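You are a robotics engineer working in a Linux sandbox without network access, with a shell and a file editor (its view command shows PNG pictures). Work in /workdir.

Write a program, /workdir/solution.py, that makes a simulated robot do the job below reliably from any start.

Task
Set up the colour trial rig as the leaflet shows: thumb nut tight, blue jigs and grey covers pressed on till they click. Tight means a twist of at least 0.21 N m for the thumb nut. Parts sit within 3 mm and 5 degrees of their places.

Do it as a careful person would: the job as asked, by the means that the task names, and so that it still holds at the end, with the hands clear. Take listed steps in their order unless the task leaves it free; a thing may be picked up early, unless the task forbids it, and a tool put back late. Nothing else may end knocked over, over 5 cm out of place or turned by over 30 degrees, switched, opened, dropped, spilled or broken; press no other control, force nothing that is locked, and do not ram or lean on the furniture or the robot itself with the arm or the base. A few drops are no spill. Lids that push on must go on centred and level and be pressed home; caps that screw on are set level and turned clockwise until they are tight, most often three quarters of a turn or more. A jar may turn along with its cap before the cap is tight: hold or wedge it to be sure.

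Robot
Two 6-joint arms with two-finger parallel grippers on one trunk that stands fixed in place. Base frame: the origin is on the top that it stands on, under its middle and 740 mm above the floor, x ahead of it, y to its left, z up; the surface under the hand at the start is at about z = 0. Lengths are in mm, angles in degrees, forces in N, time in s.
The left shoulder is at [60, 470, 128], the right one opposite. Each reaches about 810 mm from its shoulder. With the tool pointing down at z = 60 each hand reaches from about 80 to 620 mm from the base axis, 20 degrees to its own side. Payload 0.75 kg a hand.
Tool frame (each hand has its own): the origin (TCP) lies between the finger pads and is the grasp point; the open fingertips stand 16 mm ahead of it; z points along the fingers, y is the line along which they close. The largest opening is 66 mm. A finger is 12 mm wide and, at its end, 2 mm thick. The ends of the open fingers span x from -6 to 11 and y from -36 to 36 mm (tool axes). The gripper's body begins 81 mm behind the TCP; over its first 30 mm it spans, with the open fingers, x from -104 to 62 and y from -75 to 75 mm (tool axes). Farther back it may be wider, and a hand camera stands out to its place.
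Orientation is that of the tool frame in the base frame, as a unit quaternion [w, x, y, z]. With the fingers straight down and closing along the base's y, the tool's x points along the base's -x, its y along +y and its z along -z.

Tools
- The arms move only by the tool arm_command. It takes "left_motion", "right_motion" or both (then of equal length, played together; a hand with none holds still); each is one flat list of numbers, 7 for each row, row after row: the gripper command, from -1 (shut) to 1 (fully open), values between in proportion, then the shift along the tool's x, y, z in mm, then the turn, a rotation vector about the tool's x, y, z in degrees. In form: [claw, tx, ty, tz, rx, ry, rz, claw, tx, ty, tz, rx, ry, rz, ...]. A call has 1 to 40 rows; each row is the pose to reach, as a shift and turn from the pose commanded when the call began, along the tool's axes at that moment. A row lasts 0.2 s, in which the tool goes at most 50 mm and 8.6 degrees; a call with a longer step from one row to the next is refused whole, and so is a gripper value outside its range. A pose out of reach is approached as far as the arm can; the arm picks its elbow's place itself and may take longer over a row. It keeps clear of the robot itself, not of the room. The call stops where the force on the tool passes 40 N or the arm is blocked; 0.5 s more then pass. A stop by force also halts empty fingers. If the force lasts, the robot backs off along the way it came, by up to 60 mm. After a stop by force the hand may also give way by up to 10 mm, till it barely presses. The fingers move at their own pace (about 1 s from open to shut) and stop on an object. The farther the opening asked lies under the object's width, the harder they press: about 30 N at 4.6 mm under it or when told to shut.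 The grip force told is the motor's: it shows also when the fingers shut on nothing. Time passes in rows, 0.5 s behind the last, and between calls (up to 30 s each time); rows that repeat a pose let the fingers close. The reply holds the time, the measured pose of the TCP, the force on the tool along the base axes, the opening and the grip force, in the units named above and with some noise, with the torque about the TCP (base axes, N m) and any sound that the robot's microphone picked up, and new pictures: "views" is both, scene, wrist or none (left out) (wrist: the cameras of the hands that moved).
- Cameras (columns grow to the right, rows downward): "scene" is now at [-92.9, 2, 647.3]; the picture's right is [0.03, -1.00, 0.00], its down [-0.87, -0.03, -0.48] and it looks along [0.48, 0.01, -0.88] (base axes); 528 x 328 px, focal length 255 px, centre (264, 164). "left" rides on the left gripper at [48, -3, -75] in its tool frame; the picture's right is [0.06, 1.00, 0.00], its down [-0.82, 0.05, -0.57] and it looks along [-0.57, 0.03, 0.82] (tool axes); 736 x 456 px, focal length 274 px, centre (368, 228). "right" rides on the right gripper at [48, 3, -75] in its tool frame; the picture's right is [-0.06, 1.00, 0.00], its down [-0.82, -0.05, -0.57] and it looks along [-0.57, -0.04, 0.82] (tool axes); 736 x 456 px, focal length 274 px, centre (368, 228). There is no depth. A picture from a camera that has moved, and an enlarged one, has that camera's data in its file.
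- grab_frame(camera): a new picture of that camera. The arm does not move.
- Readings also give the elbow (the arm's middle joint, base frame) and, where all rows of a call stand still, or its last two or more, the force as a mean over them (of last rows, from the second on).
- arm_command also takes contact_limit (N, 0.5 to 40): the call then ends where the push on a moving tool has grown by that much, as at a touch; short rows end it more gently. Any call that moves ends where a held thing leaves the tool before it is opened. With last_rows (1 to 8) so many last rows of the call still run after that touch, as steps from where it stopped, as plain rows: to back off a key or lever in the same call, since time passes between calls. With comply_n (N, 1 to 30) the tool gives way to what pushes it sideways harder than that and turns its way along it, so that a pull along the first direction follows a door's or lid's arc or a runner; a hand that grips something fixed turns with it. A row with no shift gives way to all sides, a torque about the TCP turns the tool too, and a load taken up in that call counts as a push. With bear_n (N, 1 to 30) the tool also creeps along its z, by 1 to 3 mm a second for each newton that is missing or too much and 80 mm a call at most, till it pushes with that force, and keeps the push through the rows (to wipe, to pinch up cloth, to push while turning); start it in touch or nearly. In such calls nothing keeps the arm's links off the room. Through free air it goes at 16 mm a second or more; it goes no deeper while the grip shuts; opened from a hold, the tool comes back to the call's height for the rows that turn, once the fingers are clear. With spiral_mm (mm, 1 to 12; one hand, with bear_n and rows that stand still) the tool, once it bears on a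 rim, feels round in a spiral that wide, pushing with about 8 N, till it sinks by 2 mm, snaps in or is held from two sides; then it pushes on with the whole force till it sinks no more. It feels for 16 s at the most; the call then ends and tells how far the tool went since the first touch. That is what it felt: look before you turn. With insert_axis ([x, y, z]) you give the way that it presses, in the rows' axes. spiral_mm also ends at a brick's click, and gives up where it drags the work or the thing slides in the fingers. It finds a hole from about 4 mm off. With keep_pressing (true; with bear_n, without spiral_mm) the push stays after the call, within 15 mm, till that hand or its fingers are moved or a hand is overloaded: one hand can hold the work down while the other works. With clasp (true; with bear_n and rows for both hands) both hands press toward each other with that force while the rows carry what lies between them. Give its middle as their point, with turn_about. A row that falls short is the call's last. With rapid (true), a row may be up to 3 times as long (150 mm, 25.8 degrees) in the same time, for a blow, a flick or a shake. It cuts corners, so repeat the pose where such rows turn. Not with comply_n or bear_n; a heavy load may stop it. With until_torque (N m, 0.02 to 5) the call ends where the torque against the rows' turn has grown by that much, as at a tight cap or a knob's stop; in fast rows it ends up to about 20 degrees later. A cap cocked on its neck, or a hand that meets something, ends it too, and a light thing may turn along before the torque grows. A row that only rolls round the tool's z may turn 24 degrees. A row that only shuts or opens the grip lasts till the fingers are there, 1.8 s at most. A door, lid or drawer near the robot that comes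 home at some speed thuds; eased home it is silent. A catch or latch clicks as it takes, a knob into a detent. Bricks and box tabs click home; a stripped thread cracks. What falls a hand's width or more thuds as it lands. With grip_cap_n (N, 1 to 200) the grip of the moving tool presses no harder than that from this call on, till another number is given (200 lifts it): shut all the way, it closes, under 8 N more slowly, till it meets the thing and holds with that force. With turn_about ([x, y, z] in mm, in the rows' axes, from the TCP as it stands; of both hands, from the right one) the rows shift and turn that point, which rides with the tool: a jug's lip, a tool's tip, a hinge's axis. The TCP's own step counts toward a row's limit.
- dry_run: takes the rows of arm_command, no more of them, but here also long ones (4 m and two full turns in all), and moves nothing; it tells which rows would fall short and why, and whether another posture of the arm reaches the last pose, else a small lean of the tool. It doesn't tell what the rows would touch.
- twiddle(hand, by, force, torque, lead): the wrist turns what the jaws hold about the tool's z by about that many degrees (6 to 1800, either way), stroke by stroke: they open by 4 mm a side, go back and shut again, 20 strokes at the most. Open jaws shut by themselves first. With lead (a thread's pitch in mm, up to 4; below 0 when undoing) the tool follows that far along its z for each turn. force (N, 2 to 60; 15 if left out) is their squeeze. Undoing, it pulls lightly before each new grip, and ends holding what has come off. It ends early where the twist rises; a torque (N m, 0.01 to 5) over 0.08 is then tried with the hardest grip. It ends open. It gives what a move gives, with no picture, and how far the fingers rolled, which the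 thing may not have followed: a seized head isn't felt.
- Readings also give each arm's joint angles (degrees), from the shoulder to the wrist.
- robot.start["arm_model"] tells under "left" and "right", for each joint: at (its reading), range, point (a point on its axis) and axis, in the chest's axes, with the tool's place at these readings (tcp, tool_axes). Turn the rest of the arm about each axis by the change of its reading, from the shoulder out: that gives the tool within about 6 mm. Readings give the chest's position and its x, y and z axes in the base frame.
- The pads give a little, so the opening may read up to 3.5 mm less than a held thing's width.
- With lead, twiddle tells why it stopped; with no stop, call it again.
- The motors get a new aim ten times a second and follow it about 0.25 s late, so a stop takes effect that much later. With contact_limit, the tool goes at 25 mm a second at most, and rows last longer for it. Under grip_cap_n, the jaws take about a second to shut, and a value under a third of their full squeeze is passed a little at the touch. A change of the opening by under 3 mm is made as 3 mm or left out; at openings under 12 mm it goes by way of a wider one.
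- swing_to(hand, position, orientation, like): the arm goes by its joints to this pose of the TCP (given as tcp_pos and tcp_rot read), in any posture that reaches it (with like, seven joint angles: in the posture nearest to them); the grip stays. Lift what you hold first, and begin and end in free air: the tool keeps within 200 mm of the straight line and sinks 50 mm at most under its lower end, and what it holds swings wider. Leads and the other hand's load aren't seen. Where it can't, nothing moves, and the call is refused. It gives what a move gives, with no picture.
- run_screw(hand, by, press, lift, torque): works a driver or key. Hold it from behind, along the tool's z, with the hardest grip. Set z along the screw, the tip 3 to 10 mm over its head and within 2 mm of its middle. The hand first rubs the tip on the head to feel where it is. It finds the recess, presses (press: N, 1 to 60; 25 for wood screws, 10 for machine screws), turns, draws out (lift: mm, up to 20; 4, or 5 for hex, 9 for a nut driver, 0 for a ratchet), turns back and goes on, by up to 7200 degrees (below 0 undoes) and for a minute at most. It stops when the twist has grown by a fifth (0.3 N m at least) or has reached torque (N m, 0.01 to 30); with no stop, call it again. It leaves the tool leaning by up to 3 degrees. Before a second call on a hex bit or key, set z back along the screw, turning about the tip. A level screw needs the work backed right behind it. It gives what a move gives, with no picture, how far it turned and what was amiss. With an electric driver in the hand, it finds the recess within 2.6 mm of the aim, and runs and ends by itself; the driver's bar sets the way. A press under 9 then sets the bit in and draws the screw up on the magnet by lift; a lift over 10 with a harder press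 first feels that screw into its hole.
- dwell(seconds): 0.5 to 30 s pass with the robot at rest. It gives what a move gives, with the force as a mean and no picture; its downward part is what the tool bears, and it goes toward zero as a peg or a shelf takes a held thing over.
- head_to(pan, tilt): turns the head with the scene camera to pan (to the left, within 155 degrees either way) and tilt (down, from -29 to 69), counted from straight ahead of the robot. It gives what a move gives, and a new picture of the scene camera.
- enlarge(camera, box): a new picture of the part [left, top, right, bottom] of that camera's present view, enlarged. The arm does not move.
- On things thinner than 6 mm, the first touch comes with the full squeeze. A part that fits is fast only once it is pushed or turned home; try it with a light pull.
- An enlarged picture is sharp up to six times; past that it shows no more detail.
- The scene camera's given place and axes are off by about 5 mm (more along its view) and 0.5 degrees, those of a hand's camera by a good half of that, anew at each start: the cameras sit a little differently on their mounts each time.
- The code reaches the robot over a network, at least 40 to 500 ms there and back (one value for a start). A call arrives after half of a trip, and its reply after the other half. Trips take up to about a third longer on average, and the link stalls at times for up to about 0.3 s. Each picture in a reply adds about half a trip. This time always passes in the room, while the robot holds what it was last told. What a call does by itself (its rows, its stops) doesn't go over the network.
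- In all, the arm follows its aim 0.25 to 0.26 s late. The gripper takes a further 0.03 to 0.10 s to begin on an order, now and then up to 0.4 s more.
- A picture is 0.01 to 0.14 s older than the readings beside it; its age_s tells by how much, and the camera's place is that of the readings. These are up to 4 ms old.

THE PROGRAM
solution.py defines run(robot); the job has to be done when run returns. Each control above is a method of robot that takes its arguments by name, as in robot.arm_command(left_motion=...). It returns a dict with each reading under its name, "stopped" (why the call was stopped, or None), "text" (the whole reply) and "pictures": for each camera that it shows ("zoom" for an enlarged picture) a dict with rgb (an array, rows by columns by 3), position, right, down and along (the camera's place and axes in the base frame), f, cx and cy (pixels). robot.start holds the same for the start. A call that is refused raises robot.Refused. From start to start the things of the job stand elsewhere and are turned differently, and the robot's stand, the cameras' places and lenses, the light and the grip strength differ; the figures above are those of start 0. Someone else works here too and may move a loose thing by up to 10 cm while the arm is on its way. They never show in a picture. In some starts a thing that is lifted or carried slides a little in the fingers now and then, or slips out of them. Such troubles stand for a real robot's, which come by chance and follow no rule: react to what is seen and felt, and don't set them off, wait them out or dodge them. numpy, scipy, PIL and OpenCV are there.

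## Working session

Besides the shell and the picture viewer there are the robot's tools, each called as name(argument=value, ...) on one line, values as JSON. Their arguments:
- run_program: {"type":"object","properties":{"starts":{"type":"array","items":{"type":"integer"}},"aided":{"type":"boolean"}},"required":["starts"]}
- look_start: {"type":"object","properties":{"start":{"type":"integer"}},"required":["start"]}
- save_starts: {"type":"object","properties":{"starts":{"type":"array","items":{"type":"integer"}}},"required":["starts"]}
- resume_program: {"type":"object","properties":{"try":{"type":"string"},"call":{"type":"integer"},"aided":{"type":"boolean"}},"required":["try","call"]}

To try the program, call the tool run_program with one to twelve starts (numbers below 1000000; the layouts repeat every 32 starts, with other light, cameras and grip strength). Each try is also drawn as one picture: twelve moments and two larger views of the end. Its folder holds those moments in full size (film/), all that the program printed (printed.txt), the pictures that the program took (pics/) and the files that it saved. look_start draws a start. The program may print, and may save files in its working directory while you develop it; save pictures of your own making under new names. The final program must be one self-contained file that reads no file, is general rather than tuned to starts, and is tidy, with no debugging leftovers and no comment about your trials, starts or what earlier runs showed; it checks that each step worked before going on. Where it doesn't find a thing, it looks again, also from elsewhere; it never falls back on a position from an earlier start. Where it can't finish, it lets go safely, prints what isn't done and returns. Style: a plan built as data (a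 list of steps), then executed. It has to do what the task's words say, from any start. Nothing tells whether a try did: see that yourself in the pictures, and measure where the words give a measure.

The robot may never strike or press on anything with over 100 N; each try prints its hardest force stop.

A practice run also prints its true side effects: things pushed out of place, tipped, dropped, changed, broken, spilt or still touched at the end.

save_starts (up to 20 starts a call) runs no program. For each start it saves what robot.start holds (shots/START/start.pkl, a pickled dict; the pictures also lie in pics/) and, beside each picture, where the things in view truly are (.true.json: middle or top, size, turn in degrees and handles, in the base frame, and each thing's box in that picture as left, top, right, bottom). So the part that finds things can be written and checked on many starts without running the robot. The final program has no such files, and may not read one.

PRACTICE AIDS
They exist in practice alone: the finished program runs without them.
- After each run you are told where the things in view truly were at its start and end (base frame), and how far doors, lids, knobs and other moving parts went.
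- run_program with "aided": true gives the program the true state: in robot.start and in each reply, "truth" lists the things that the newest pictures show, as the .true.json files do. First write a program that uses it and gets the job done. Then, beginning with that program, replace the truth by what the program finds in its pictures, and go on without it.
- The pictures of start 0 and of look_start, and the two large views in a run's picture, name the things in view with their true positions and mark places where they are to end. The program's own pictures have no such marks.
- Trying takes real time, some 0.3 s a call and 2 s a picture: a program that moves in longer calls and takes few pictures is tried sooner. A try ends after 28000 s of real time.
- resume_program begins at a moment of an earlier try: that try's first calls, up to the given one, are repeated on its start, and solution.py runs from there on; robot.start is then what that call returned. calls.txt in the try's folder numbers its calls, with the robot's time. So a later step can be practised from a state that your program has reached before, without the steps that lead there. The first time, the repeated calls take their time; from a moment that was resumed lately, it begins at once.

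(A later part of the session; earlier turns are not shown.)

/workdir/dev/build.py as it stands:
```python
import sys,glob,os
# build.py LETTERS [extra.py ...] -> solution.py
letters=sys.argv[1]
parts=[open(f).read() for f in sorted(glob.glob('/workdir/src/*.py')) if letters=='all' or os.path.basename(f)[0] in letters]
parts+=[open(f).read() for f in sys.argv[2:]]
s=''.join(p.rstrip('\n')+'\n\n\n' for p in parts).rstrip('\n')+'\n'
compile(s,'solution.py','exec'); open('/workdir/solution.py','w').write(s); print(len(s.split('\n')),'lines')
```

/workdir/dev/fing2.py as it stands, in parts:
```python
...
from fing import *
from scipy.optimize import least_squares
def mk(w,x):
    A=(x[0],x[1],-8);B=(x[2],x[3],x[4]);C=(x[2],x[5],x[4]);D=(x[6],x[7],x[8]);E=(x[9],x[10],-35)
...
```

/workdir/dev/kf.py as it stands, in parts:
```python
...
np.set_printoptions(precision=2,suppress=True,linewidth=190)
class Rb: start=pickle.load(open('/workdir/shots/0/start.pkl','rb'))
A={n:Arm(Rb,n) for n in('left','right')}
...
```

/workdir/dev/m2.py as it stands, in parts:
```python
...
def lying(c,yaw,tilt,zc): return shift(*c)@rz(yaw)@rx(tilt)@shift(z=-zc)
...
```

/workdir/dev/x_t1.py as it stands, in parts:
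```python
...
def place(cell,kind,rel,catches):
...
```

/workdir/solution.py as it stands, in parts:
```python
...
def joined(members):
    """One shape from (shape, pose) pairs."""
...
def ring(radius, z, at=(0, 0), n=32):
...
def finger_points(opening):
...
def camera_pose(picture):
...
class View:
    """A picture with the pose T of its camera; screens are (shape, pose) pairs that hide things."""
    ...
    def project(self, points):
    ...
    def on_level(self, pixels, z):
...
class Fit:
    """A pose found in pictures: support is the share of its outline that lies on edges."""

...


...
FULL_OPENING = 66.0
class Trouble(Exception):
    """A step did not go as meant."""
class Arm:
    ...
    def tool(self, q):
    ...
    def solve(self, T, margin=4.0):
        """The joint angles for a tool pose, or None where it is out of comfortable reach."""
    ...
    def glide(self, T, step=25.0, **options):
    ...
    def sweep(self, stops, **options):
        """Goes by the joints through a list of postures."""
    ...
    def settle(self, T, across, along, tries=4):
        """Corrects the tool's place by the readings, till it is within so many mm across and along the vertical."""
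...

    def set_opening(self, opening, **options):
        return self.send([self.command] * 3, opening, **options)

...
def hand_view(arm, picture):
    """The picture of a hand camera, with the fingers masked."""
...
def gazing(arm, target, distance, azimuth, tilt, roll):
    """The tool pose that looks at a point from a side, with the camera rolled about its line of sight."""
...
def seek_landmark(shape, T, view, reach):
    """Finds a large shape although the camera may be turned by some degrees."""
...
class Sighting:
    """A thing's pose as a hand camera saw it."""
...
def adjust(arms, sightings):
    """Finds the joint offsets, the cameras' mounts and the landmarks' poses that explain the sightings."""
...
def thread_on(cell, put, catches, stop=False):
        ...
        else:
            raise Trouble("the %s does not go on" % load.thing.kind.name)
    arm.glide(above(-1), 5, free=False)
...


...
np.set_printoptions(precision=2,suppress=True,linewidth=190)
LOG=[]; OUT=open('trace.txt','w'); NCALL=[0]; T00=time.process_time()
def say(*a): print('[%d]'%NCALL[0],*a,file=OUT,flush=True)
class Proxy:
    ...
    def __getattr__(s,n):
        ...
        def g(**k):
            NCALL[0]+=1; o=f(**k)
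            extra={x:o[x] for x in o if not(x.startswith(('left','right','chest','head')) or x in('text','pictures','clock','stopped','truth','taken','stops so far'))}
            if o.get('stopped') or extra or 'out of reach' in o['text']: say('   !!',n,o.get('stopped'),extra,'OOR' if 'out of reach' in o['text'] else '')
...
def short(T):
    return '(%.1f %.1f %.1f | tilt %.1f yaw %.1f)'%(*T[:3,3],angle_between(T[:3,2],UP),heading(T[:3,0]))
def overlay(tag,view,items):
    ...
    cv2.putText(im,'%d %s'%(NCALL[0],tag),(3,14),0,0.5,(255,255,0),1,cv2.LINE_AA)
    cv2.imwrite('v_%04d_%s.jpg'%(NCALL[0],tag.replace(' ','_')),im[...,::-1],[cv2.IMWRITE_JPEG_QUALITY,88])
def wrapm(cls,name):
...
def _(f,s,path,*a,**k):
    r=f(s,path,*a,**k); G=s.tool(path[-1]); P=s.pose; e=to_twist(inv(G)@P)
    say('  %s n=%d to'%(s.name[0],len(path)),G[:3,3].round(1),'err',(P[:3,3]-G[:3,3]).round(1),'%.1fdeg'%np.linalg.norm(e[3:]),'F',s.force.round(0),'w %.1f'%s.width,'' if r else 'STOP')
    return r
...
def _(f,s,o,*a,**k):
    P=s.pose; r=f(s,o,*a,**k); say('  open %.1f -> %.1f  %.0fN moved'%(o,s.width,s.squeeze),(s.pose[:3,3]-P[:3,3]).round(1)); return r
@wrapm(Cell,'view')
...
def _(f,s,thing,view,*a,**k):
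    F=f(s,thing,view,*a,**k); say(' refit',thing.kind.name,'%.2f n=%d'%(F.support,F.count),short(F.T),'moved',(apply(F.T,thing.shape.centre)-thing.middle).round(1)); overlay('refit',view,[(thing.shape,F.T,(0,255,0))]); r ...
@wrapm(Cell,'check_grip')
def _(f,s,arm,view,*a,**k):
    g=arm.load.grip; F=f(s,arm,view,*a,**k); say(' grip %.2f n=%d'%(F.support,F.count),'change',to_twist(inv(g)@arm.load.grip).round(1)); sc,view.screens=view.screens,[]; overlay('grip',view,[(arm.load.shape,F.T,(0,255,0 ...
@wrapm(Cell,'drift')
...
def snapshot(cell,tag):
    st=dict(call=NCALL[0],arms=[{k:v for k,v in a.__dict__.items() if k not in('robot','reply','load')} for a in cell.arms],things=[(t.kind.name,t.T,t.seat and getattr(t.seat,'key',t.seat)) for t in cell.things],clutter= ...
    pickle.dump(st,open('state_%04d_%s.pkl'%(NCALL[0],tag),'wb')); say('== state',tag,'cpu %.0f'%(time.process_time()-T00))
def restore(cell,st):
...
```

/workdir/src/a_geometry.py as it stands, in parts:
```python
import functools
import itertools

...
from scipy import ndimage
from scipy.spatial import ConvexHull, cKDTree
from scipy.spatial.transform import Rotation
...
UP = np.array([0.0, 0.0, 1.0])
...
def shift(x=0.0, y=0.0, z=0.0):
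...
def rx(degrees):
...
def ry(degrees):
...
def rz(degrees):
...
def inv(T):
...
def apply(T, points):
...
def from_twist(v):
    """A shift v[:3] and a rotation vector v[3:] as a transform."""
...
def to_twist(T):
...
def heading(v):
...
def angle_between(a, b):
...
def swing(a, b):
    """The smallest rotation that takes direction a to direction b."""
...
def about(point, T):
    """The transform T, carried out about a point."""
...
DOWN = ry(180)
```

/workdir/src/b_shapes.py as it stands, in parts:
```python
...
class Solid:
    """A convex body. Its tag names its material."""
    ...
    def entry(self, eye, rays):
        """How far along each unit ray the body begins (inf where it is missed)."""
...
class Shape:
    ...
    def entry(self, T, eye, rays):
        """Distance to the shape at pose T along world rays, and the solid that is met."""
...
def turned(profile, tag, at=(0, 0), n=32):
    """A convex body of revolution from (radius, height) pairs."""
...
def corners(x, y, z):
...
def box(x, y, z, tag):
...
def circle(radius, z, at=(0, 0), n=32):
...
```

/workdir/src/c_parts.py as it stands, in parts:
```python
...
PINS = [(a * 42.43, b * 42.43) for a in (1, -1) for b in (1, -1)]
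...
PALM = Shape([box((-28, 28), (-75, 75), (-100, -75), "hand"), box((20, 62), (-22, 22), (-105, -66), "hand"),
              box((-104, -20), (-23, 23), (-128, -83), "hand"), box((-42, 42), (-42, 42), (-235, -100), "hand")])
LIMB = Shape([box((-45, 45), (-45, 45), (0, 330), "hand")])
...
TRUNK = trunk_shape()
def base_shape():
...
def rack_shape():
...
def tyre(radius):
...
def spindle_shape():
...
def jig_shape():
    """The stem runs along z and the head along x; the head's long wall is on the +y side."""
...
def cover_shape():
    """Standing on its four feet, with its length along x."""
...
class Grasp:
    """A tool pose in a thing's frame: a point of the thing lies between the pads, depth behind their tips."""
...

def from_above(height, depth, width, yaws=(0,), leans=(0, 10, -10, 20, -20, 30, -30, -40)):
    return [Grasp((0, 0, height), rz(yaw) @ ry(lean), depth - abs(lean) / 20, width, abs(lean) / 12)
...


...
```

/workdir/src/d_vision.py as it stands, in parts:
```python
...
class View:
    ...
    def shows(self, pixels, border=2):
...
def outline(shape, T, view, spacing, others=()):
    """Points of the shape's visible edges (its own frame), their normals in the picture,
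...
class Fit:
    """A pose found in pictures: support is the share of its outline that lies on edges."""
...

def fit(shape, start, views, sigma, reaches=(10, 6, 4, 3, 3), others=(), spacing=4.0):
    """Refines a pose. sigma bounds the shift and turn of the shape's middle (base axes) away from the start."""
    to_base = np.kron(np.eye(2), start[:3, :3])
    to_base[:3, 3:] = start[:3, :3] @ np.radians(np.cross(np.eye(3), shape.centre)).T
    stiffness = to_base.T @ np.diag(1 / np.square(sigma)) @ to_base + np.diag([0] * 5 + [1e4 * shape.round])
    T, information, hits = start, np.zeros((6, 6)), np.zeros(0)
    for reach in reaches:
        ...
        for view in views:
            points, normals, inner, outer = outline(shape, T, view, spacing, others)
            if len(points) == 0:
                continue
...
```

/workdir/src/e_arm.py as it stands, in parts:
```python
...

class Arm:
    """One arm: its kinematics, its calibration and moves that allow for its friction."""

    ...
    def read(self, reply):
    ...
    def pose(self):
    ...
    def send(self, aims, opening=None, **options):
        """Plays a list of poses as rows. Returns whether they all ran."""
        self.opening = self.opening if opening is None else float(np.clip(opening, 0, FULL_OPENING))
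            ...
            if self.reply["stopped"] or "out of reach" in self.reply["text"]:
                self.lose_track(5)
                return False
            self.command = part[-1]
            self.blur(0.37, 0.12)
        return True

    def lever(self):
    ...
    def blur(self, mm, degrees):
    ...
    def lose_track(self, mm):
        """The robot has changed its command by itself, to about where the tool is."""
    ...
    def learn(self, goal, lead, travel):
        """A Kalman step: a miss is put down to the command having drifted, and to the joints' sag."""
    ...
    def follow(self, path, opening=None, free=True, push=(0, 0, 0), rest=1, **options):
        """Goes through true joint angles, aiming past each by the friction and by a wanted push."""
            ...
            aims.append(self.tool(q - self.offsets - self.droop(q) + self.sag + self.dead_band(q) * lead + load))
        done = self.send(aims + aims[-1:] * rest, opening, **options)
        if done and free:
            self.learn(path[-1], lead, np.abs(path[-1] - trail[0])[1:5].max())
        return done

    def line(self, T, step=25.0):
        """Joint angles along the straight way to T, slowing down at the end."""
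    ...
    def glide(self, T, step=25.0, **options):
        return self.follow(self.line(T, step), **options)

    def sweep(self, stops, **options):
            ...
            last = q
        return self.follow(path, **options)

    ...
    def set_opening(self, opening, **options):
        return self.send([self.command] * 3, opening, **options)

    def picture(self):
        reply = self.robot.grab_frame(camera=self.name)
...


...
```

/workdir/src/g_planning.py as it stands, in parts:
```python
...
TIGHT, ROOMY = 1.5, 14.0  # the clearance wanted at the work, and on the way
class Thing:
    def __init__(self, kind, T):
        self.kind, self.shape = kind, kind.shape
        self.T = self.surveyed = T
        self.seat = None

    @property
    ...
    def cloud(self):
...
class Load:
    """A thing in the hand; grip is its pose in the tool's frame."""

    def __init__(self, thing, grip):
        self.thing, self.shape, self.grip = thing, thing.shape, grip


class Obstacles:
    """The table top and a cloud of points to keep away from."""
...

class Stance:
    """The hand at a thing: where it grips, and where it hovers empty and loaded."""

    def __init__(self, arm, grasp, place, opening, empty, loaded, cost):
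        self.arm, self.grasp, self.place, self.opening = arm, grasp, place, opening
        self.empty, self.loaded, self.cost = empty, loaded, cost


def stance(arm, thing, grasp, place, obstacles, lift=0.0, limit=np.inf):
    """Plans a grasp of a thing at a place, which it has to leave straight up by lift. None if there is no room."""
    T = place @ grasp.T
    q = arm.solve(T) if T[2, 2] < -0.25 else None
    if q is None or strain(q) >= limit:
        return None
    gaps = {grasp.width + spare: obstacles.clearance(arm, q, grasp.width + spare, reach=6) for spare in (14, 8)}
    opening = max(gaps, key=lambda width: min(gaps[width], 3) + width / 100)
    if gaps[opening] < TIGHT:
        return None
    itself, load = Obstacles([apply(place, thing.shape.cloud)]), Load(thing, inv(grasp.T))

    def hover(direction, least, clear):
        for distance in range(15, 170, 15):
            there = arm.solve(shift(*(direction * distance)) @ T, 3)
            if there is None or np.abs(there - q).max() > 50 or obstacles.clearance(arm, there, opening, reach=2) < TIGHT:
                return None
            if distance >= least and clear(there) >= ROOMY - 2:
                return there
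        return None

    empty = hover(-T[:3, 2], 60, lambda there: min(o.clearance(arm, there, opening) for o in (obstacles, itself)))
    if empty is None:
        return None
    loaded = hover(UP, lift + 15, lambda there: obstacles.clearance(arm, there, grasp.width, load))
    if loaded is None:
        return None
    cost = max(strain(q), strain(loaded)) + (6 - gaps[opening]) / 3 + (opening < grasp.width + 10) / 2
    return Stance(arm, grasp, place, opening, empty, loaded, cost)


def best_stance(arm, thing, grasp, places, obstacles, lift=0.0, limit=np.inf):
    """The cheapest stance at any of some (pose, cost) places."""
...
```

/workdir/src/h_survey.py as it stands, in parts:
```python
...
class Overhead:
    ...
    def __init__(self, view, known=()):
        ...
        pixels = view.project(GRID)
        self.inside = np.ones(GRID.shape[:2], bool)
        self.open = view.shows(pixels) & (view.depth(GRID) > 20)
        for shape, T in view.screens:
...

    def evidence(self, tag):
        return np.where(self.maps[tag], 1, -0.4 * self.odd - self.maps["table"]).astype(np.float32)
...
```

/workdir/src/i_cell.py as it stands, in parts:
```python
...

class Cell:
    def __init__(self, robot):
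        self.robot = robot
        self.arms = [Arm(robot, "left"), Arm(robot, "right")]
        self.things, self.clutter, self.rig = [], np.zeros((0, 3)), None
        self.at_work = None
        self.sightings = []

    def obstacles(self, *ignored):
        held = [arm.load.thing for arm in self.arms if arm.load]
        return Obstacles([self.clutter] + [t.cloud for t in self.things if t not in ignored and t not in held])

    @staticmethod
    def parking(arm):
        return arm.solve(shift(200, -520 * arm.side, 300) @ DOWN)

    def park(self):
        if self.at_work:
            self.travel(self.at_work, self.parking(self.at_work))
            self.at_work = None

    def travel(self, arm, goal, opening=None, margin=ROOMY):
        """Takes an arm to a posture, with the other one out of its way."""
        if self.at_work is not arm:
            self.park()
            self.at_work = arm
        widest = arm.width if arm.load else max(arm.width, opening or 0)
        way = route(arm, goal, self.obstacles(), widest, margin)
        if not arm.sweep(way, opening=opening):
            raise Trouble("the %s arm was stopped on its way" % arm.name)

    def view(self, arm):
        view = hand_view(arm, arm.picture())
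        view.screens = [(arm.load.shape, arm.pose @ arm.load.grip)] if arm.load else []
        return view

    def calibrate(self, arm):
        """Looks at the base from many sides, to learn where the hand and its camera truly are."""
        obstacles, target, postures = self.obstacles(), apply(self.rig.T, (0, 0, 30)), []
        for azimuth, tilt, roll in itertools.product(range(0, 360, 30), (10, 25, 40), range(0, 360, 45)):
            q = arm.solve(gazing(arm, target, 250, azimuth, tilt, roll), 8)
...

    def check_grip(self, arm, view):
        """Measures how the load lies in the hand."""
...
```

```bash
cd /workdir && python3 - <<'E'
p='src/d_vision.py'; s=open(p).read()
s=s.replace('''others=(), spacing=4.0):
    """Refines a pose. sigma bounds the shift and turn of the shape's middle (base axes) away from the start."""
    to_base = np.kron(np.eye(2), start[:3, :3])
    to_base[:3, 3:] = start[:3, :3] @ np.radians(np.cross(np.eye(3), shape.centre)).T
    stiffness = to_base.T @ np.diag(1 / np.square(sigma)) @ to_base + np.diag([0] * 5 + [1e4 * shape.round])
''','''others=(), frame=None):
    """Refines a pose. sigma bounds the shift and turn away from the start, in a frame or else at the shape's middle."""
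    frame = shift(*apply(start, shape.centre)) if frame is None else frame
    own = inv(frame) @ start
    to_frame = np.kron(np.eye(2), own[:3, :3])
    to_frame[:3, 3:] = np.radians(np.cross(own[:3, 3], own[:3, :3].T)).T
    stiffness = to_frame.T @ np.diag(1 / np.square(sigma)) @ to_frame + np.diag([0] * 5 + [1e4 * shape.round])
''').replace("outline(shape, T, view, spacing, others)\n            if len(points) == 0","outline(shape, T, view, 4.0, others)\n            if len(points) == 0")
open(p,'w').write(s)

p='src/e_arm.py'; s=open(p).read()
s=s.replace('''        """Plays a list of poses as rows. Returns whether they all ran."""''','''        """Plays a list of poses as rows."""''')
s=s.replace('''                self.lose_track(5)
                return False
            self.command = part[-1]
            self.blur(0.37, 0.12)
        return True
''','''                self.lose_track(5)
                raise Stopped("the %s arm stopped: %s" % (self.name, self.reply["stopped"] or "out of reach"))
            self.command = part[-1]
            self.blur(0.37, 0.12)
''')
s=s.replace('''class Arm:
''','''class Stopped(Trouble):
    """The robot ended a move before its last row."""


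class Arm:
''')
s=s.replace('''        done = self.send(aims + aims[-1:] * rest, opening, **options)
        if done and free:
            self.learn(path[-1], lead, np.abs(path[-1] - trail[0])[1:5].max())
        return done
''','''        self.send(aims + aims[-1:] * rest, opening, **options)
        if free:
            self.learn(path[-1], lead, np.abs(path[-1] - trail[0])[1:5].max())
''')
s=s.replace("        return self.follow(self.line(T, step), **options)","        self.follow(self.line(T, step), **options)").replace("        return self.follow(path, **options)","        self.follow(path, **options)").replace("        return self.send([self.command] * 3, opening, **options)","        self.send([self.command] * 3, opening, **options)")
s=s.replace('''    def picture(self):''','''    def limbs(self):
        """The arm's bulk, as (shape, pose) pairs."""
        frames = self.frames(self.q)
        return [(LIMB, frames[1]), (LIMB, frames[2]), (PALM, frames[-1])]

    def picture(self):''')
open(p,'w').write(s)

p='src/c_parts.py'; s=open(p).read()
i=s.index('def from_above')
s=s[:i]+'''def from_above(height, depth, width, yaws=(0,), leans=(0, 10, -10, 20, -20, 30, -30, -40), along=0.0):
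    return [Grasp((along, 0, height), rz(yaw) @ ry(lean), depth - abs(lean) / 20, width, abs(lean) / 12)
            for yaw in yaws for lean in leans]


def toppled(tilt, shape):
    """The shape lying on the table, tipped about its x."""
    T = rx(tilt) @ shift(*-shape.centre)
    return shift(z=-apply(T, shape.points)[:, 2].min()) @ T


class Kind:
    """tilts are the ways it can lie on a table, the handiest first; turns are the yaws that leave it the same."""

    def __init__(self, name, shape, colour, count=1, grasps=(), tilts=(0,), turns=range(0, 360, 15), usual=(0,)):
        self.name, self.shape, self.colour, self.count = name, shape, colour, count
        self.grasps, self.tilts, self.turns, self.usual = grasps, tilts, turns, usual

    def lie(self, T):
        """The tilt that a thing at pose T is nearest to."""
        return min(self.tilts, key=lambda tilt: min(angle_between((T @ rz(yaw))[2, :3], rx(tilt)[2, :3])
                                                    for yaw in self.turns))


STEEP = (40, 48, -48, 56, -56, 64, -64)
BASE = Kind("base", base_shape(), "base", turns=(0, 180))
RACK = Kind("rack", rack_shape(), "black", turns=(0, 180))
LEAFLET = Kind("leaflet", Shape([Solid(np.vstack([corners((0, 190), (-210, 210), [0]),
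                                                  corners([150], (-210, 210), [260])]), "paper")], spacing=10),
               "paper", turns=(0,))
WHEEL = Kind("drive wheel", Shape([tyre(35.6), turned([(30.9, 11.9), (30.9, 12)], "red"),
                                   turned([(12, 12), (12, 24.1)], "red")], [circle(5.4, 24.1)]),
             "red", 1, from_above(19.5, 5, 24))
SPINDLE = Kind("wheel spindle", spindle_shape(), "steel", 4,
               from_above(35, 10, 18) + from_above(35, 8, 18, leans=STEEP), (0, 106.6))
SHIELD = Kind("spray shield", Shape([box((-80, 80), (-80, 80), (0, 2.3), "white"),
                                     turned([(13.9, 2.3), (13.9, 18.6)], "white")],
                                    [circle(4.6, 18.6)] + [circle(10.5, 2.3, at) for at in PINS], 4),
              "white", 1, from_above(11.5, 6.5, 27.8, range(0, 90, 15)), turns=(0, 90, 180, 270))
NUT = Kind("thumb nut", Shape([turned([(14.8, 0), (14.8, 15.2)], "brass")], [circle(4.4, 15.2), circle(14.7, 15.2)]),
           "brass", 1, from_above(8.5, 5.5, 29.6) + from_above(7.6, 6, 29.6, leans=STEEP), (0, 90))
CONE = Kind("drip cone", Shape([turned([(18.9, 0), (18.9, 2), (13, 9)], "yellow"),
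                                turned([(13, 9), (13, 20)], "yellow")], [circle(9.5, 20), circle(9.5, 0)]),
            "yellow", 4, from_above(15.5, 5, 26) + from_above(15.5, 6, 26, leans=STEEP)
            + [Grasp((0, 0, 1), rx(180) @ ry(lean), 3.5, 37.8, 4) for lean in (30, -30, 42, -42)], (0, 108, 180))
JIG = Kind("trial jig", jig_shape(), "jig", 4,
           [Grasp((0, 0, at), rz(yaw) @ ry(-lean), 3.5, 12.3, abs(lean - 50) / 10 + abs(at - 29) / 6)
            for at in (29, 34, 22, 12) for lean in (50, 56, 63, 70, 90, 110) for yaw in (90, -90)]
           + [Grasp((0, 0, 29), rz(yaw) @ ry(lean), 3.5, 12.3, 4) for lean in (70, 90, 110) for yaw in (90, -90)],
           (87.4, -86.8), (0,), (87.4, -86.8))
COVER = Kind("primed cover", cover_shape(), "cover", 4, from_above(19, 6, 25.2)
             + [Grasp((0, 1.85, 15.5), rx(-60) @ rz(yaw) @ ry(lean), 2, 32.6, abs(lean) / 10)
                for yaw in (0, 180) for lean in (0, 12, -12)], (0, 90), (0, 180), (90,))
FIXTURES = (BASE, LEAFLET, RACK)
PARTS = (WHEEL, SPINDLE, SHIELD, NUT, CONE, JIG, COVER)
'''
open(p,'w').write(s)

p='src/h_survey.py'; s=open(p).read()
i=s.index('    def evidence(')
s=s[:i]+'''    def evidence(self, kind):
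        """For each of a kind's materials, and for its surroundings, what each cell says for or against it."""
        against = -0.4 * self.odd - self.maps["table"]
        layers = {s.tag: np.where(self.maps[s.tag], 1, against) for s in kind.shape.solids}
        layers["around"] = -0.7 * self.maps[kind.colour]
        layers["decides"] = self.odd | self.maps["table"]
        return {name: layer.astype(np.float32) for name, layer in layers.items()}

    def match(self, kind, T, reach, evidence):
        """Slides a thing over the map by up to reach. Returns the best score (1 at most) and pose."""
        cells = np.clip(self.cast(apply(T, kind.shape.points)), -20, np.array(GRID.shape[:2]) + 20)
        corner = np.floor(cells.min(0)).astype(int) - 5
        size, slack = np.ceil(cells.max(0)).astype(int) + 6 - corner, int(reach / CELL)
        image, tags = self.painted(kind.shape, T, corner, size), np.array([""] + [s.tag for s in kind.shape.solids])

        def total(name, mask):
            return cv2.matchTemplate(window(evidence[name], corner - slack, size + 2 * slack),
                                     mask.astype(np.float32), cv2.TM_CCORR)

        scores = sum(total(tag, (tags == tag)[image]) for tag in set(tags[1:]))
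        scores += total("around", grown(image > 0, 8) & ~grown(image > 0, 2))
        scores /= 0.7 * total("decides", image > 0) + 0.3 * np.count_nonzero(image) + 1
        best = np.unravel_index(scores.argmax(), scores.shape)
        eye, middle = self.view.eye, apply(T, kind.shape.centre)
        return scores[best], shift(*(np.array(best) - slack) * CELL * (1 - middle[2] / eye[2])) @ T

    def refutes(self, thing):
        """Whether the view shows that a thing is not at its place."""
        image = self.painted(thing.shape, thing.T) > 0
        return np.count_nonzero(image & self.maps["table"]) > 0.25 * np.count_nonzero(image)

    def seeds(self, kind, region):
        """Points of the table on which the kind's colour shows."""
        spread = kind.shape.radius / 4 / CELL
        density = cv2.GaussianBlur((self.maps[kind.colour] & region).astype(np.float32), (0, 0), spread)
        peaks = (density == ndimage.maximum_filter(density, int(2 * spread) * 2 + 1)) & (density > 0.12)
        chosen = []
        for point in GRID[peaks][np.argsort(-density[peaks])][:400]:
            if all(np.linalg.norm(point - other) > 0.6 * kind.shape.radius for other in chosen):
                chosen.append(point)
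        return chosen[:30]

    def guesses(self, kind, region, tilts):
        """Likely poses of things of a kind, as (score, pose): a few for each seed and way of lying."""
        evidence, eye, radius, found = self.evidence(kind), self.view.eye, kind.shape.radius, []

        def best(T, yaws, reach):
            middle = apply(T, kind.shape.centre)
            return max((self.match(kind, about(middle, rz(yaw)) @ T, reach, evidence) for yaw in yaws),
                       key=lambda option: option[0])

        for seed, tilt in itertools.product(self.seeds(kind, region), tilts):
            T = toppled(tilt, kind.shape)
            T = shift(*(seed + (eye - seed) * apply(T, kind.shape.centre)[2] / eye[2])[:2]) @ T
            step = 2.5 if kind in FIXTURES else 15
            yaws = np.arange(-10, 11, step) if kind in FIXTURES else np.arange(0, 360 / (1 if tilt % 180 else len(kind.turns)), step)
            score, T = best(T, yaws, 0.7 * radius + 8)
            for turn in (0, 180) if kind is COVER and tilt else (0,):
                T = about(apply(T, kind.shape.centre), rz(turn)) @ T
                for _ in range(4 if kind in FIXTURES else 2):
                    score, T = best(T, (0, -step / 3, step / 3) if len(yaws) > 1 else (0,), radius / 6 + 2)
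                if score > 0.2 and not any(np.all(np.abs(to_twist(inv(T) @ other)) < 4) for _, other in found):
                    found.append((score, T))
        return found

    def clutter(self, things):
        """Points on whatever else may stand on the table, as high as its outline in the picture allows."""
        odd = self.odd & ~self.maps["yellow"]
        for thing in things:
            odd &= ~grown(self.painted(thing.shape, thing.T) > 0, 24)
        odd = cv2.morphologyEx(odd.astype(np.uint8), cv2.MORPH_OPEN, np.ones((3, 3), np.uint8))
        points, columns = GRID[::3, ::3][odd[::3, ::3] > 0], []
        odd = grown(odd, 4)
        for height in range(0, 170, 8):
            cells = np.rint(self.cast(points + height * UP)).astype(int)
            points = points[odd[tuple(np.clip(cells, 0, np.array(odd.shape) - 1).T)]]
            columns.append(points + (height + 4) * UP)
        return np.vstack(columns)


FLAT, LOOSE = (5, 5, 0.5, 0.4, 0.4, 8), (6, 6, 5, 7, 7, 8)


def lifted(shape, T, eye, supports):
    """The pose drawn toward the eye till the shape no longer sinks into the things under it."""
    middle = apply(T, shape.centre)
    for height in range(0, 90, 3):
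        there = shift(*(eye - middle) * height / (eye[2] - middle[2])) @ T
        points = apply(there, shape.cloud[::4])
        if all(other.gap(apply(inv(place), points), 0) > -3.6 for other, place in supports):
            return there
    return T


def fitted(kind, T, view, things):
    """Fits a guess to the picture's edges: as it would lie on the table, or else leaning on other things."""
    shape, middle = kind.shape, apply(T, kind.shape.centre)
    reach = int(np.clip(7 * view.f / np.linalg.norm(middle - view.eye), 7, 16))
    reaches = (reach, int(0.7 * reach), 5, 4, 3, 3)
    near = [(t.shape, t.T) for t in things if np.linalg.norm(t.middle - middle) < t.shape.radius + shape.radius + 60]
    best = fit(shape, T, [view], FLAT, reaches, near)
    if kind in FIXTURES or best.support > 0.93 or all(s.gap(apply(inv(P) @ T, shape.cloud), 9) > 8 for s, P in near):
        return best
    leaning = Fit(lifted(shape, T, view.eye, near), 0, 0, None)
    for _ in range(2):
        leaning = fit(shape, leaning.T, [view], LOOSE, reaches, near)
    return leaning if leaning.support > best.support + 0.04 else best


def find(flat, wanted, known, region=BENCH, upset=(), hints=()):
    """Finds up to wanted[kind] things beside the known ones. Only kinds in upset may lie in unusual ways."""
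    view, found = flat.view, []
    queue = [(2, None, thing.kind, thing.T) for thing in hints]
    queue += [(0.5 + score / 2, None, kind, T) for kind in wanted if wanted[kind]
              for score, T in flat.guesses(kind, region, kind.tilts if kind in upset else kind.usual)]
    evidence = functools.lru_cache(None)(lambda kind, count: flat.evidence(kind))
    while queue:
        queue.sort(key=lambda entry: entry[0])
        merit, rated, kind, T = queue.pop()
        if merit < (0.5 if kind in FIXTURES else 0.6):
            break
        if sum(t.kind is kind for t in found) == wanted[kind]:
            continue
        if rated == len(found):
            found.append(Thing(kind, T, merit))
            flat.account_for(found[-1])
        elif flat.match(kind, T, 8, evidence(kind, len(found)))[0] > 0.2:
            result = fitted(kind, T, view, known + found)
            score = flat.match(kind, result.T, 2, evidence(kind, len(found)))[0]
            unusual = kind.lie(result.T) not in kind.usual + kind.tilts[:1]
            if score > 0.2:
                queue.append((0.4 * score + 0.6 * result.support - 0.04 * unusual, len(found), kind, result.T))
    return found
'''
s=s.replace("        self.inside = np.ones(GRID.shape[:2], bool)\n","")
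open(p,'w').write(s)

p='src/g_planning.py'; s=open(p).read()
s=s.replace('''    def __init__(self, kind, T):
        self.kind, self.shape = kind, kind.shape
        self.T = self.surveyed = T
        self.seat = None
''','''    def __init__(self, kind, T, merit=0.0):
        self.kind, self.shape, self.merit = kind, kind.shape, merit
        self.T = self.surveyed = T
        self.seat = None
        self.seen_close = False

    @property
    def loose(self):
        return self.seat is None and self.kind in PARTS
''')
open(p,'w').write(s)
E
sed -i 's/k.rests\[0\]/toppled(k.usual[0],k.shape)/' dev/*.py; python3 dev/det.py 0 2 3 7 13 14 16 17 21
```

```text
0 14s n=22 base 85 leaf 83 rack 89 whee 97 spin 88,86,84,83 shie 94 nut 75 cone 97,97,95,92 jig 93,92,90,89 cove 84,85,82,82 
2 10s n=22 base 74 leaf 89 rack 69 whee 91 spin 79,77,76,72 shie 78 nut 72 cone 98,97,96,94 jig 94,95,90,89 cove 83,83,80,72 
3 8s n=22 base 88 leaf 65 rack 65 whee 96 spin 83,82,81,82 shie 93 nut 77 cone 98,97,97,92 jig 91,91,87,88 cove 92,90,89,84 
   off trial jig [475.0, -147.0, 18.0] [11. -8. -9.] yaw 0 tilt 86 88
7 9s n=22 base 68 leaf 73 rack 72 whee 93 spin 81,80,80,77 shie 92 nut 76 cone 95,94,93,89 jig 91,92,91,73 cove 79,91,74,72 
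   off spray shield [438.0, 245.0, 10.0] [  6.  -7. -13.] yaw -0 tilt 0 1
   off wheel spindle [308.0, 338.0, 41.0] [ -2. -12.  -1.] yaw 0 tilt 0 0
   off wheel spindle [207.0, 410.0, 41.0] [  0. -11.  -1.] yaw 0 tilt 0 0
   off wheel spindle [632.0, 358.0, 41.0] [ -8. -15.  -1.] yaw 0 tilt 0 0
   off trial jig [462.0, 180.0, 13.0] [ -3. -11.  -4.] yaw 1 tilt 90 87
13 9s n=22 base 82 leaf 85 rack 91 whee 95 spin 92,84,85,81 shie 88 nut 77 cone 98,97,94,92 jig 95,96,93,88 cove 90,88,80,79 
14 9s n=22 base 76 leaf 91 rack 66 whee 97 spin 85,84,81,81 shie 94 nut 79 cone 99,98,95,93 jig 93,92,88,82 cove 90,87,80,80 
   off trial jig [373.0, -249.0, 49.0] [  7.   1. -11.] yaw 0 tilt 103 102
16 9s n=22 base 71 leaf 64 rack 72 whee 78 spin 86,79,78,75 shie 81 nut 76 cone 100,99,97,96 jig 95,94,92,92 cove 93,91,90,90 
   off drive wheel [170.0, 236.0, 12.0] [14.  8.  0.] yaw 0 tilt 0 0
   off spray shield [387.0, 205.0, 10.0] [20.  7. -0.] yaw -0 tilt 0 2
   off wheel spindle [115.0, 103.0, 41.0] [12.  6. -0.] yaw 0 tilt 0 0
   off drip cone [454.0, -37.0, 10.0] [19.  2.  0.] yaw 0 tilt 0 0
   off wheel spindle [203.0, 371.0, 41.0] [17. 12. -0.] yaw 0 tilt 0 0
   off drip cone [435.0, -141.0, 10.0] [18.  0.  0.] yaw 0 tilt 0 0
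   off wheel spindle [391.0, 347.0, 41.0] [22. 12. -0.] yaw 0 tilt 0 0
   off drip cone [360.0, -140.0, 10.0] [15.  1.  0.] yaw 0 tilt 0 0
   off wheel spindle [534.0, 302.0, 41.0] [26. 10. -0.] yaw 0 tilt 0 0
   off thumb nut [212.0, 102.0, 8.0] [15.  6. -0.] yaw 0 tilt 0 0
   off trial jig [358.0, -306.0, 12.0] [11. -0.  5.] yaw 1 tilt 83 84
   off primed cover [151.0, -149.0, 12.0] [11.  1.  1.] yaw 0 tilt 90 90
   off trial jig [306.0, -200.0, 8.0] [12.  0.  1.] yaw -1 tilt 87 87
17 9s n=22 base 85 leaf 87 rack 90 whee 95 spin 84,81,78,78 shie 93 nut 79 cone 98,97,97,96 jig 92,91,91,93 cove 88,83,80,81 
21 9s n=22 base 90 leaf 88 rack 85 whee 96 spin 85,84,83,81 shie 95 nut 79 cone 97,98,94,94 jig 96,94,93,92 cove 82,82,80,74 
```

```bash
cd /workdir && python3 - <<'E'
p='src/h_survey.py'; s=open(p).read()
s=s.replace('''    for height in range(0, 90, 3):
        there = shift(*(eye - middle) * height / (eye[2] - middle[2])) @ T
        points = apply(there, shape.cloud[::4])
        if all(''','''    for height in range(0, 90, 2):
        there = shift(*(eye - middle) * height / (eye[2] - middle[2])) @ T
        points = apply(there, shape.cloud[::4])
        if points[:, 2].min() > -1.5 and all(''').replace("sinks into the things under it","sinks into the table or other things")
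s=s.replace('''    leaning = Fit(lifted(shape, T, view.eye, near), 0, 0, None)
    for _ in range(2):
        leaning = fit(shape, leaning.T, [view], LOOSE, reaches, near)
    return leaning if leaning.support > best.support + 0.04 else best
''','''    for _ in range(2):
        leaning = fit(shape, lifted(shape, T, view.eye, near), [view], LOOSE, reaches, near)
        T = leaning.T
    return leaning if leaning.support > best.support + 0.04 and apply(T, shape.points)[:, 2].min() > -3 else best
''')
open(p,'w').write(s)

p='src/g_planning.py'; s=open(p).read()
s=s.replace('''        self.seen_close = False
''','''        self.seen_close = False
        self.failures = collections.Counter()
''')
s=s.replace('''    """A thing in the hand; grip is its pose in the tool's frame."""

    def __init__(self, thing, grip):
        self.thing, self.shape, self.grip = thing, thing.shape, grip
''','''    """A thing in the hand; grip is its pose in the tool's frame, and origin the stance in which it was taken."""

    def __init__(self, thing, grip, origin=None):
        self.thing, self.shape, self.grip, self.origin = thing, thing.shape, grip, origin
''')
i=s.index('class Stance:')
s=s[:i]+'''class Stance:
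    """The hand at a thing: where it grips, and where it hovers empty and loaded."""

    def __init__(self, arm, grasp, place, opening, empty, loaded, cost):
        self.arm, self.grasp, self.place, self.opening = arm, grasp, place, opening
        self.empty, self.loaded, self.cost = empty, loaded, cost

    def way(self, hover):
        """The shift from the grip to a hover."""
        return self.arm.tool(hover)[:3, 3] - (self.place @ self.grasp.T)[:3, 3]


def stance(arm, thing, grasp, place, obstacles, lift=0.0, limit=np.inf):
    """Plans a grasp of a thing at a place, which it has to leave straight up by lift. None if there is no room."""
    T = place @ grasp.T
    q = arm.solve(T)
    if q is None or strain(q) >= limit:
        return None
    gaps = {grasp.width + spare: obstacles.clearance(arm, q, grasp.width + spare, reach=6) for spare in (14, 8)}
    opening = max(gaps, key=lambda width: min(gaps[width], 3) + width / 100)
    if gaps[opening] < TIGHT:
        return None
    itself, load = Obstacles([apply(place, thing.shape.cloud)]), Load(thing, inv(grasp.T))

    def hover(direction, least, clear):
        for distance in range(15, 170, 15):
            there = arm.solve(shift(*(direction * distance)) @ T, 3)
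            if there is None or np.abs(there - q).max() > 50 or obstacles.clearance(arm, there, opening, reach=2) < TIGHT:
                return None
            if distance >= least and clear(there) >= ROOMY - 2:
                return there
        return None

    empty = hover(-T[:3, 2], 60, lambda there: min(o.clearance(arm, there, opening) for o in (obstacles, itself)))
    if empty is None:
        return None
    loaded = q if lift is None else hover(UP, lift + 15, lambda there: obstacles.clearance(arm, there, grasp.width, load))
    if loaded is None:
        return None
    cost = max(strain(q), strain(loaded)) + (6 - gaps[opening]) / 3 + (opening < grasp.width + 10) / 2
    return Stance(arm, grasp, place, opening, empty, loaded, cost)


def best_stance(arm, thing, grasp, places, obstacles, lift=0.0, limit=np.inf):
    """The cheapest stance at any of some (pose, cost) places."""
    hand = apply(grasp.T, np.vstack([*finger_points(grasp.width + 8), PALM.points]))
    rows = np.array([place[2] for place, _ in places])
    upright = (rows[:, :3] @ grasp.T[:3, 2] < -0.25) & ((hand @ rows[:, :3].T).min(0) + rows[:, 3] > TIGHT)
    postures = [(arm.solve(place @ grasp.T), place, cost) for (place, cost), ok in zip(places, upright) if ok and cost < limit]
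    best = None
    for _, place, cost in sorted((p for p in postures if p[0] is not None), key=lambda p: strain(p[0]) + p[2]):
        found = stance(arm, thing, grasp, place, obstacles, lift, limit - cost)
        if found and found.cost + cost < limit:
            found.cost += cost
            best, limit = found, found.cost
    return best


def alike(kind, T):
    """The poses in which a thing looks as it does at T, at no cost."""
    return [(T @ rz(yaw), 0.0) for yaw in kind.turns]


Move = collections.namedtuple("Move", "thing pick put cost final")


def transfer(arms, thing, T, goals, obstacles, lift=0.0, grasps=None, limit=np.inf):
    """The best move to take a thing from pose T to one of the (pose, cost) goals, or None."""
    best = None
    for grasp in sorted(grasps or thing.kind.grasps, key=lambda g: g.cost):
        for arm in arms if goals else ():
            cost = grasp.cost + 1.5 * thing.failures[arm, grasp]
            pick = best_stance(arm, thing, grasp, alike(thing.kind, T), obstacles, 0, limit - cost)
            put = pick and best_stance(arm, thing, grasp, goals, obstacles, lift, limit - cost - pick.cost)
            if put:
                limit = cost + pick.cost + put.cost
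                best = Move(thing, pick, put, limit, False)
    return best


def free_spots(thing, obstacles, rig):
    """A few roomy points of the table, near both the thing and the rig, with their costs."""
    x, y = rig.T[:2, 3]
    spots = np.mgrid[130:500:20, y - 390:y + 390:20].reshape(2, -1).T
    room = cKDTree(obstacles.points[:, :2]).query(spots)[0] - thing.shape.radius
    cost = np.maximum(60 - room, 0) / 15 + np.linalg.norm(spots - thing.middle[:2], axis=1) / 300
    cost += np.linalg.norm(spots - (x - 80, y), axis=1) / 200
    hidden = (spots[:, 0] > x) & (np.abs(spots[:, 1] - y) < 190)
    chosen = []
    for k in np.argsort(cost):
        if room[k] > 8 and not hidden[k] and all(np.linalg.norm(spots[k] - spots[j]) > 110 for j in chosen):
            chosen.append(k)
    return [(spots[k], cost[k]) for k in chosen[:5]]


def releases(thing, spots, tilts, leans=(0, 12, -12, 22, -22)):
    """Poses at some spots from which the thing, let go, comes to lie with one of the tilts."""
    shape = thing.shape
    lies = [(toppled(tilt + lean, shape) @ rz(spin), abs(lean) / 10)
            for tilt in tilts for lean in leans for spin in ((90, -90) if shape.round else (0,))]
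    return [(shift(*spot) @ rz(yaw) @ T, cost + extra) for spot, cost in spots
            for yaw in range(0, 360, 30) for T, extra in lies]


def righting(arms, thing, T, spots, obstacles):
    """A move that leaves the thing lying in a handier way than at T, or None."""
    tilts = thing.kind.tilts
    return transfer(arms, thing, T, releases(thing, spots, tilts[:tilts.index(thing.kind.lie(T))]), obstacles)


def restaging(arms, thing, spots, obstacles, onward):
    """A move that lays the thing down, lying as before, where onward(pose) holds; or None."""
    places = releases(thing, spots, [thing.kind.lie(thing.T)], (0,))
    grasps = [g for g in thing.kind.grasps
              if any(best_stance(arm, thing, g, alike(thing.kind, thing.T), obstacles) for arm in arms)]
    tried, best = [], None
    for place, cost in sorted(places, key=lambda option: option[1]) if grasps else ():
        lying = np.r_[place[:3, 3], 100 * place[:3, 2], place[:3, 0] * (0 if thing.shape.round else 100)]
        if any(np.allclose(lying, other) for other in tried) or (best and cost >= best.cost - 3):
            continue
        tried.append(lying)
        later = onward(place)
        if later:
            goals = [(T, cost + later.cost) for T, _ in alike(thing.kind, place)]
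            best = transfer(arms, thing, thing.T, goals, obstacles, 0, grasps, best.cost if best else np.inf) or best
    return best


def lying_over(thing, T, others):
    """Those of the others that a thing at pose T would meet when it is lifted."""
    raised = [inv(shift(z=height) @ T) for height in range(4, 120, 4)]
    near = [t for t in others if t is not thing
            and np.linalg.norm((t.middle - apply(T, thing.shape.centre))[:2]) < t.shape.radius + thing.shape.radius]
    return [t for t in near if t.middle[2] > T[2, 3] - 15
            and any(thing.shape.gap(apply(back, t.cloud), 0) < -(1 if thing.kind is SHIELD else 2.5) for back in raised)]
'''
open(p,'w').write(s)
p='src/a_geometry.py'; s=open(p).read()
s=s.replace("import functools\n","import collections\nimport functools\n")
open(p,'w').write(s)

p='src/i_cell.py'; s=open(p).read()
i=s.index('class Cell:')
s=s[:i]+'''class Cell:
    def __init__(self, robot):
        self.robot = robot
        self.arms = [Arm(robot, "left"), Arm(robot, "right")]
        self.things, self.rig, self.clutter = [], None, np.zeros((0, 3))
        self.upset = set()  # kinds of which a thing may have fallen over
        self.at_work, self.sightings = None, []
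        self.scene, self.scene_error = None, np.eye(4)

    # What is where

    def standing(self):
        """The things that are in no hand."""
        held = [arm.load.thing for arm in self.arms if arm.load]
        return [t for t in self.things if t not in held]

    def loose(self, kind=None):
        return [t for t in self.standing() if t.loose and kind in (None, t.kind)]

    def obstacles(self, *ignored):
        return Obstacles([self.clutter, TRUNK.cloud] + [t.cloud for t in self.standing() if t not in ignored])

    def neighbours(self, thing):
        return [(t.shape, t.T) for t in self.standing() if t is not thing and t.kind is not LEAFLET
                and np.linalg.norm(t.middle - thing.middle) < t.shape.radius + thing.shape.radius + 60]

    # Moving about

    @staticmethod
    def parking(arm):
        return arm.solve(shift(200, -520 * arm.side, 300) @ DOWN)

    def park(self):
        if self.at_work:
            self.travel(self.at_work, self.parking(self.at_work))
            self.at_work = None

    def travel(self, arm, goal, opening=None, margin=ROOMY):
        """Takes an arm to a posture, with the other one out of its way."""
        if self.at_work is not arm:
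            self.park()
            self.at_work = arm
        widest = arm.width if arm.load else max(arm.width, opening or 0)
        arm.sweep(route(arm, goal, self.obstacles(), widest, margin), opening=opening)

    def viewpoints(self, arm, target, distance, tilts, margin):
        """Postures in free air from which the hand's camera sees a point."""
        obstacles, postures = self.obstacles(), []
        for azimuth, tilt, roll in itertools.product(range(0, 360, 30), tilts, range(0, 360, 45)):
            q = arm.solve(gazing(arm, target, distance, azimuth, tilt, roll), 8)
            if (q is not None and abs(q[3]) < 80 and abs(q[5]) < 150
                    and obstacles.clearance(arm, q, FULL_OPENING, reach=margin) >= margin):
                postures.append(q)
        return postures

    # Looking with the scene camera

    def scene_view(self):
        view = View(self.scene, camera_pose(self.scene) @ self.scene_error)
        view.screens = [(TRUNK, np.eye(4))] + [limb for arm in self.arms for limb in arm.limbs()]
        return view

    def survey(self, pan=0):
        self.park()
        overview = self.robot.head_to(pan=pan, tilt=58)["pictures"]["scene"]
        tiles = [self.robot.enlarge(camera="scene", box=tile)["pictures"]["zoom"] for tile in TILES]
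        self.scene = stitched(overview, tiles)
        self.read_scene()

    def read_scene(self):
        view = self.scene_view()
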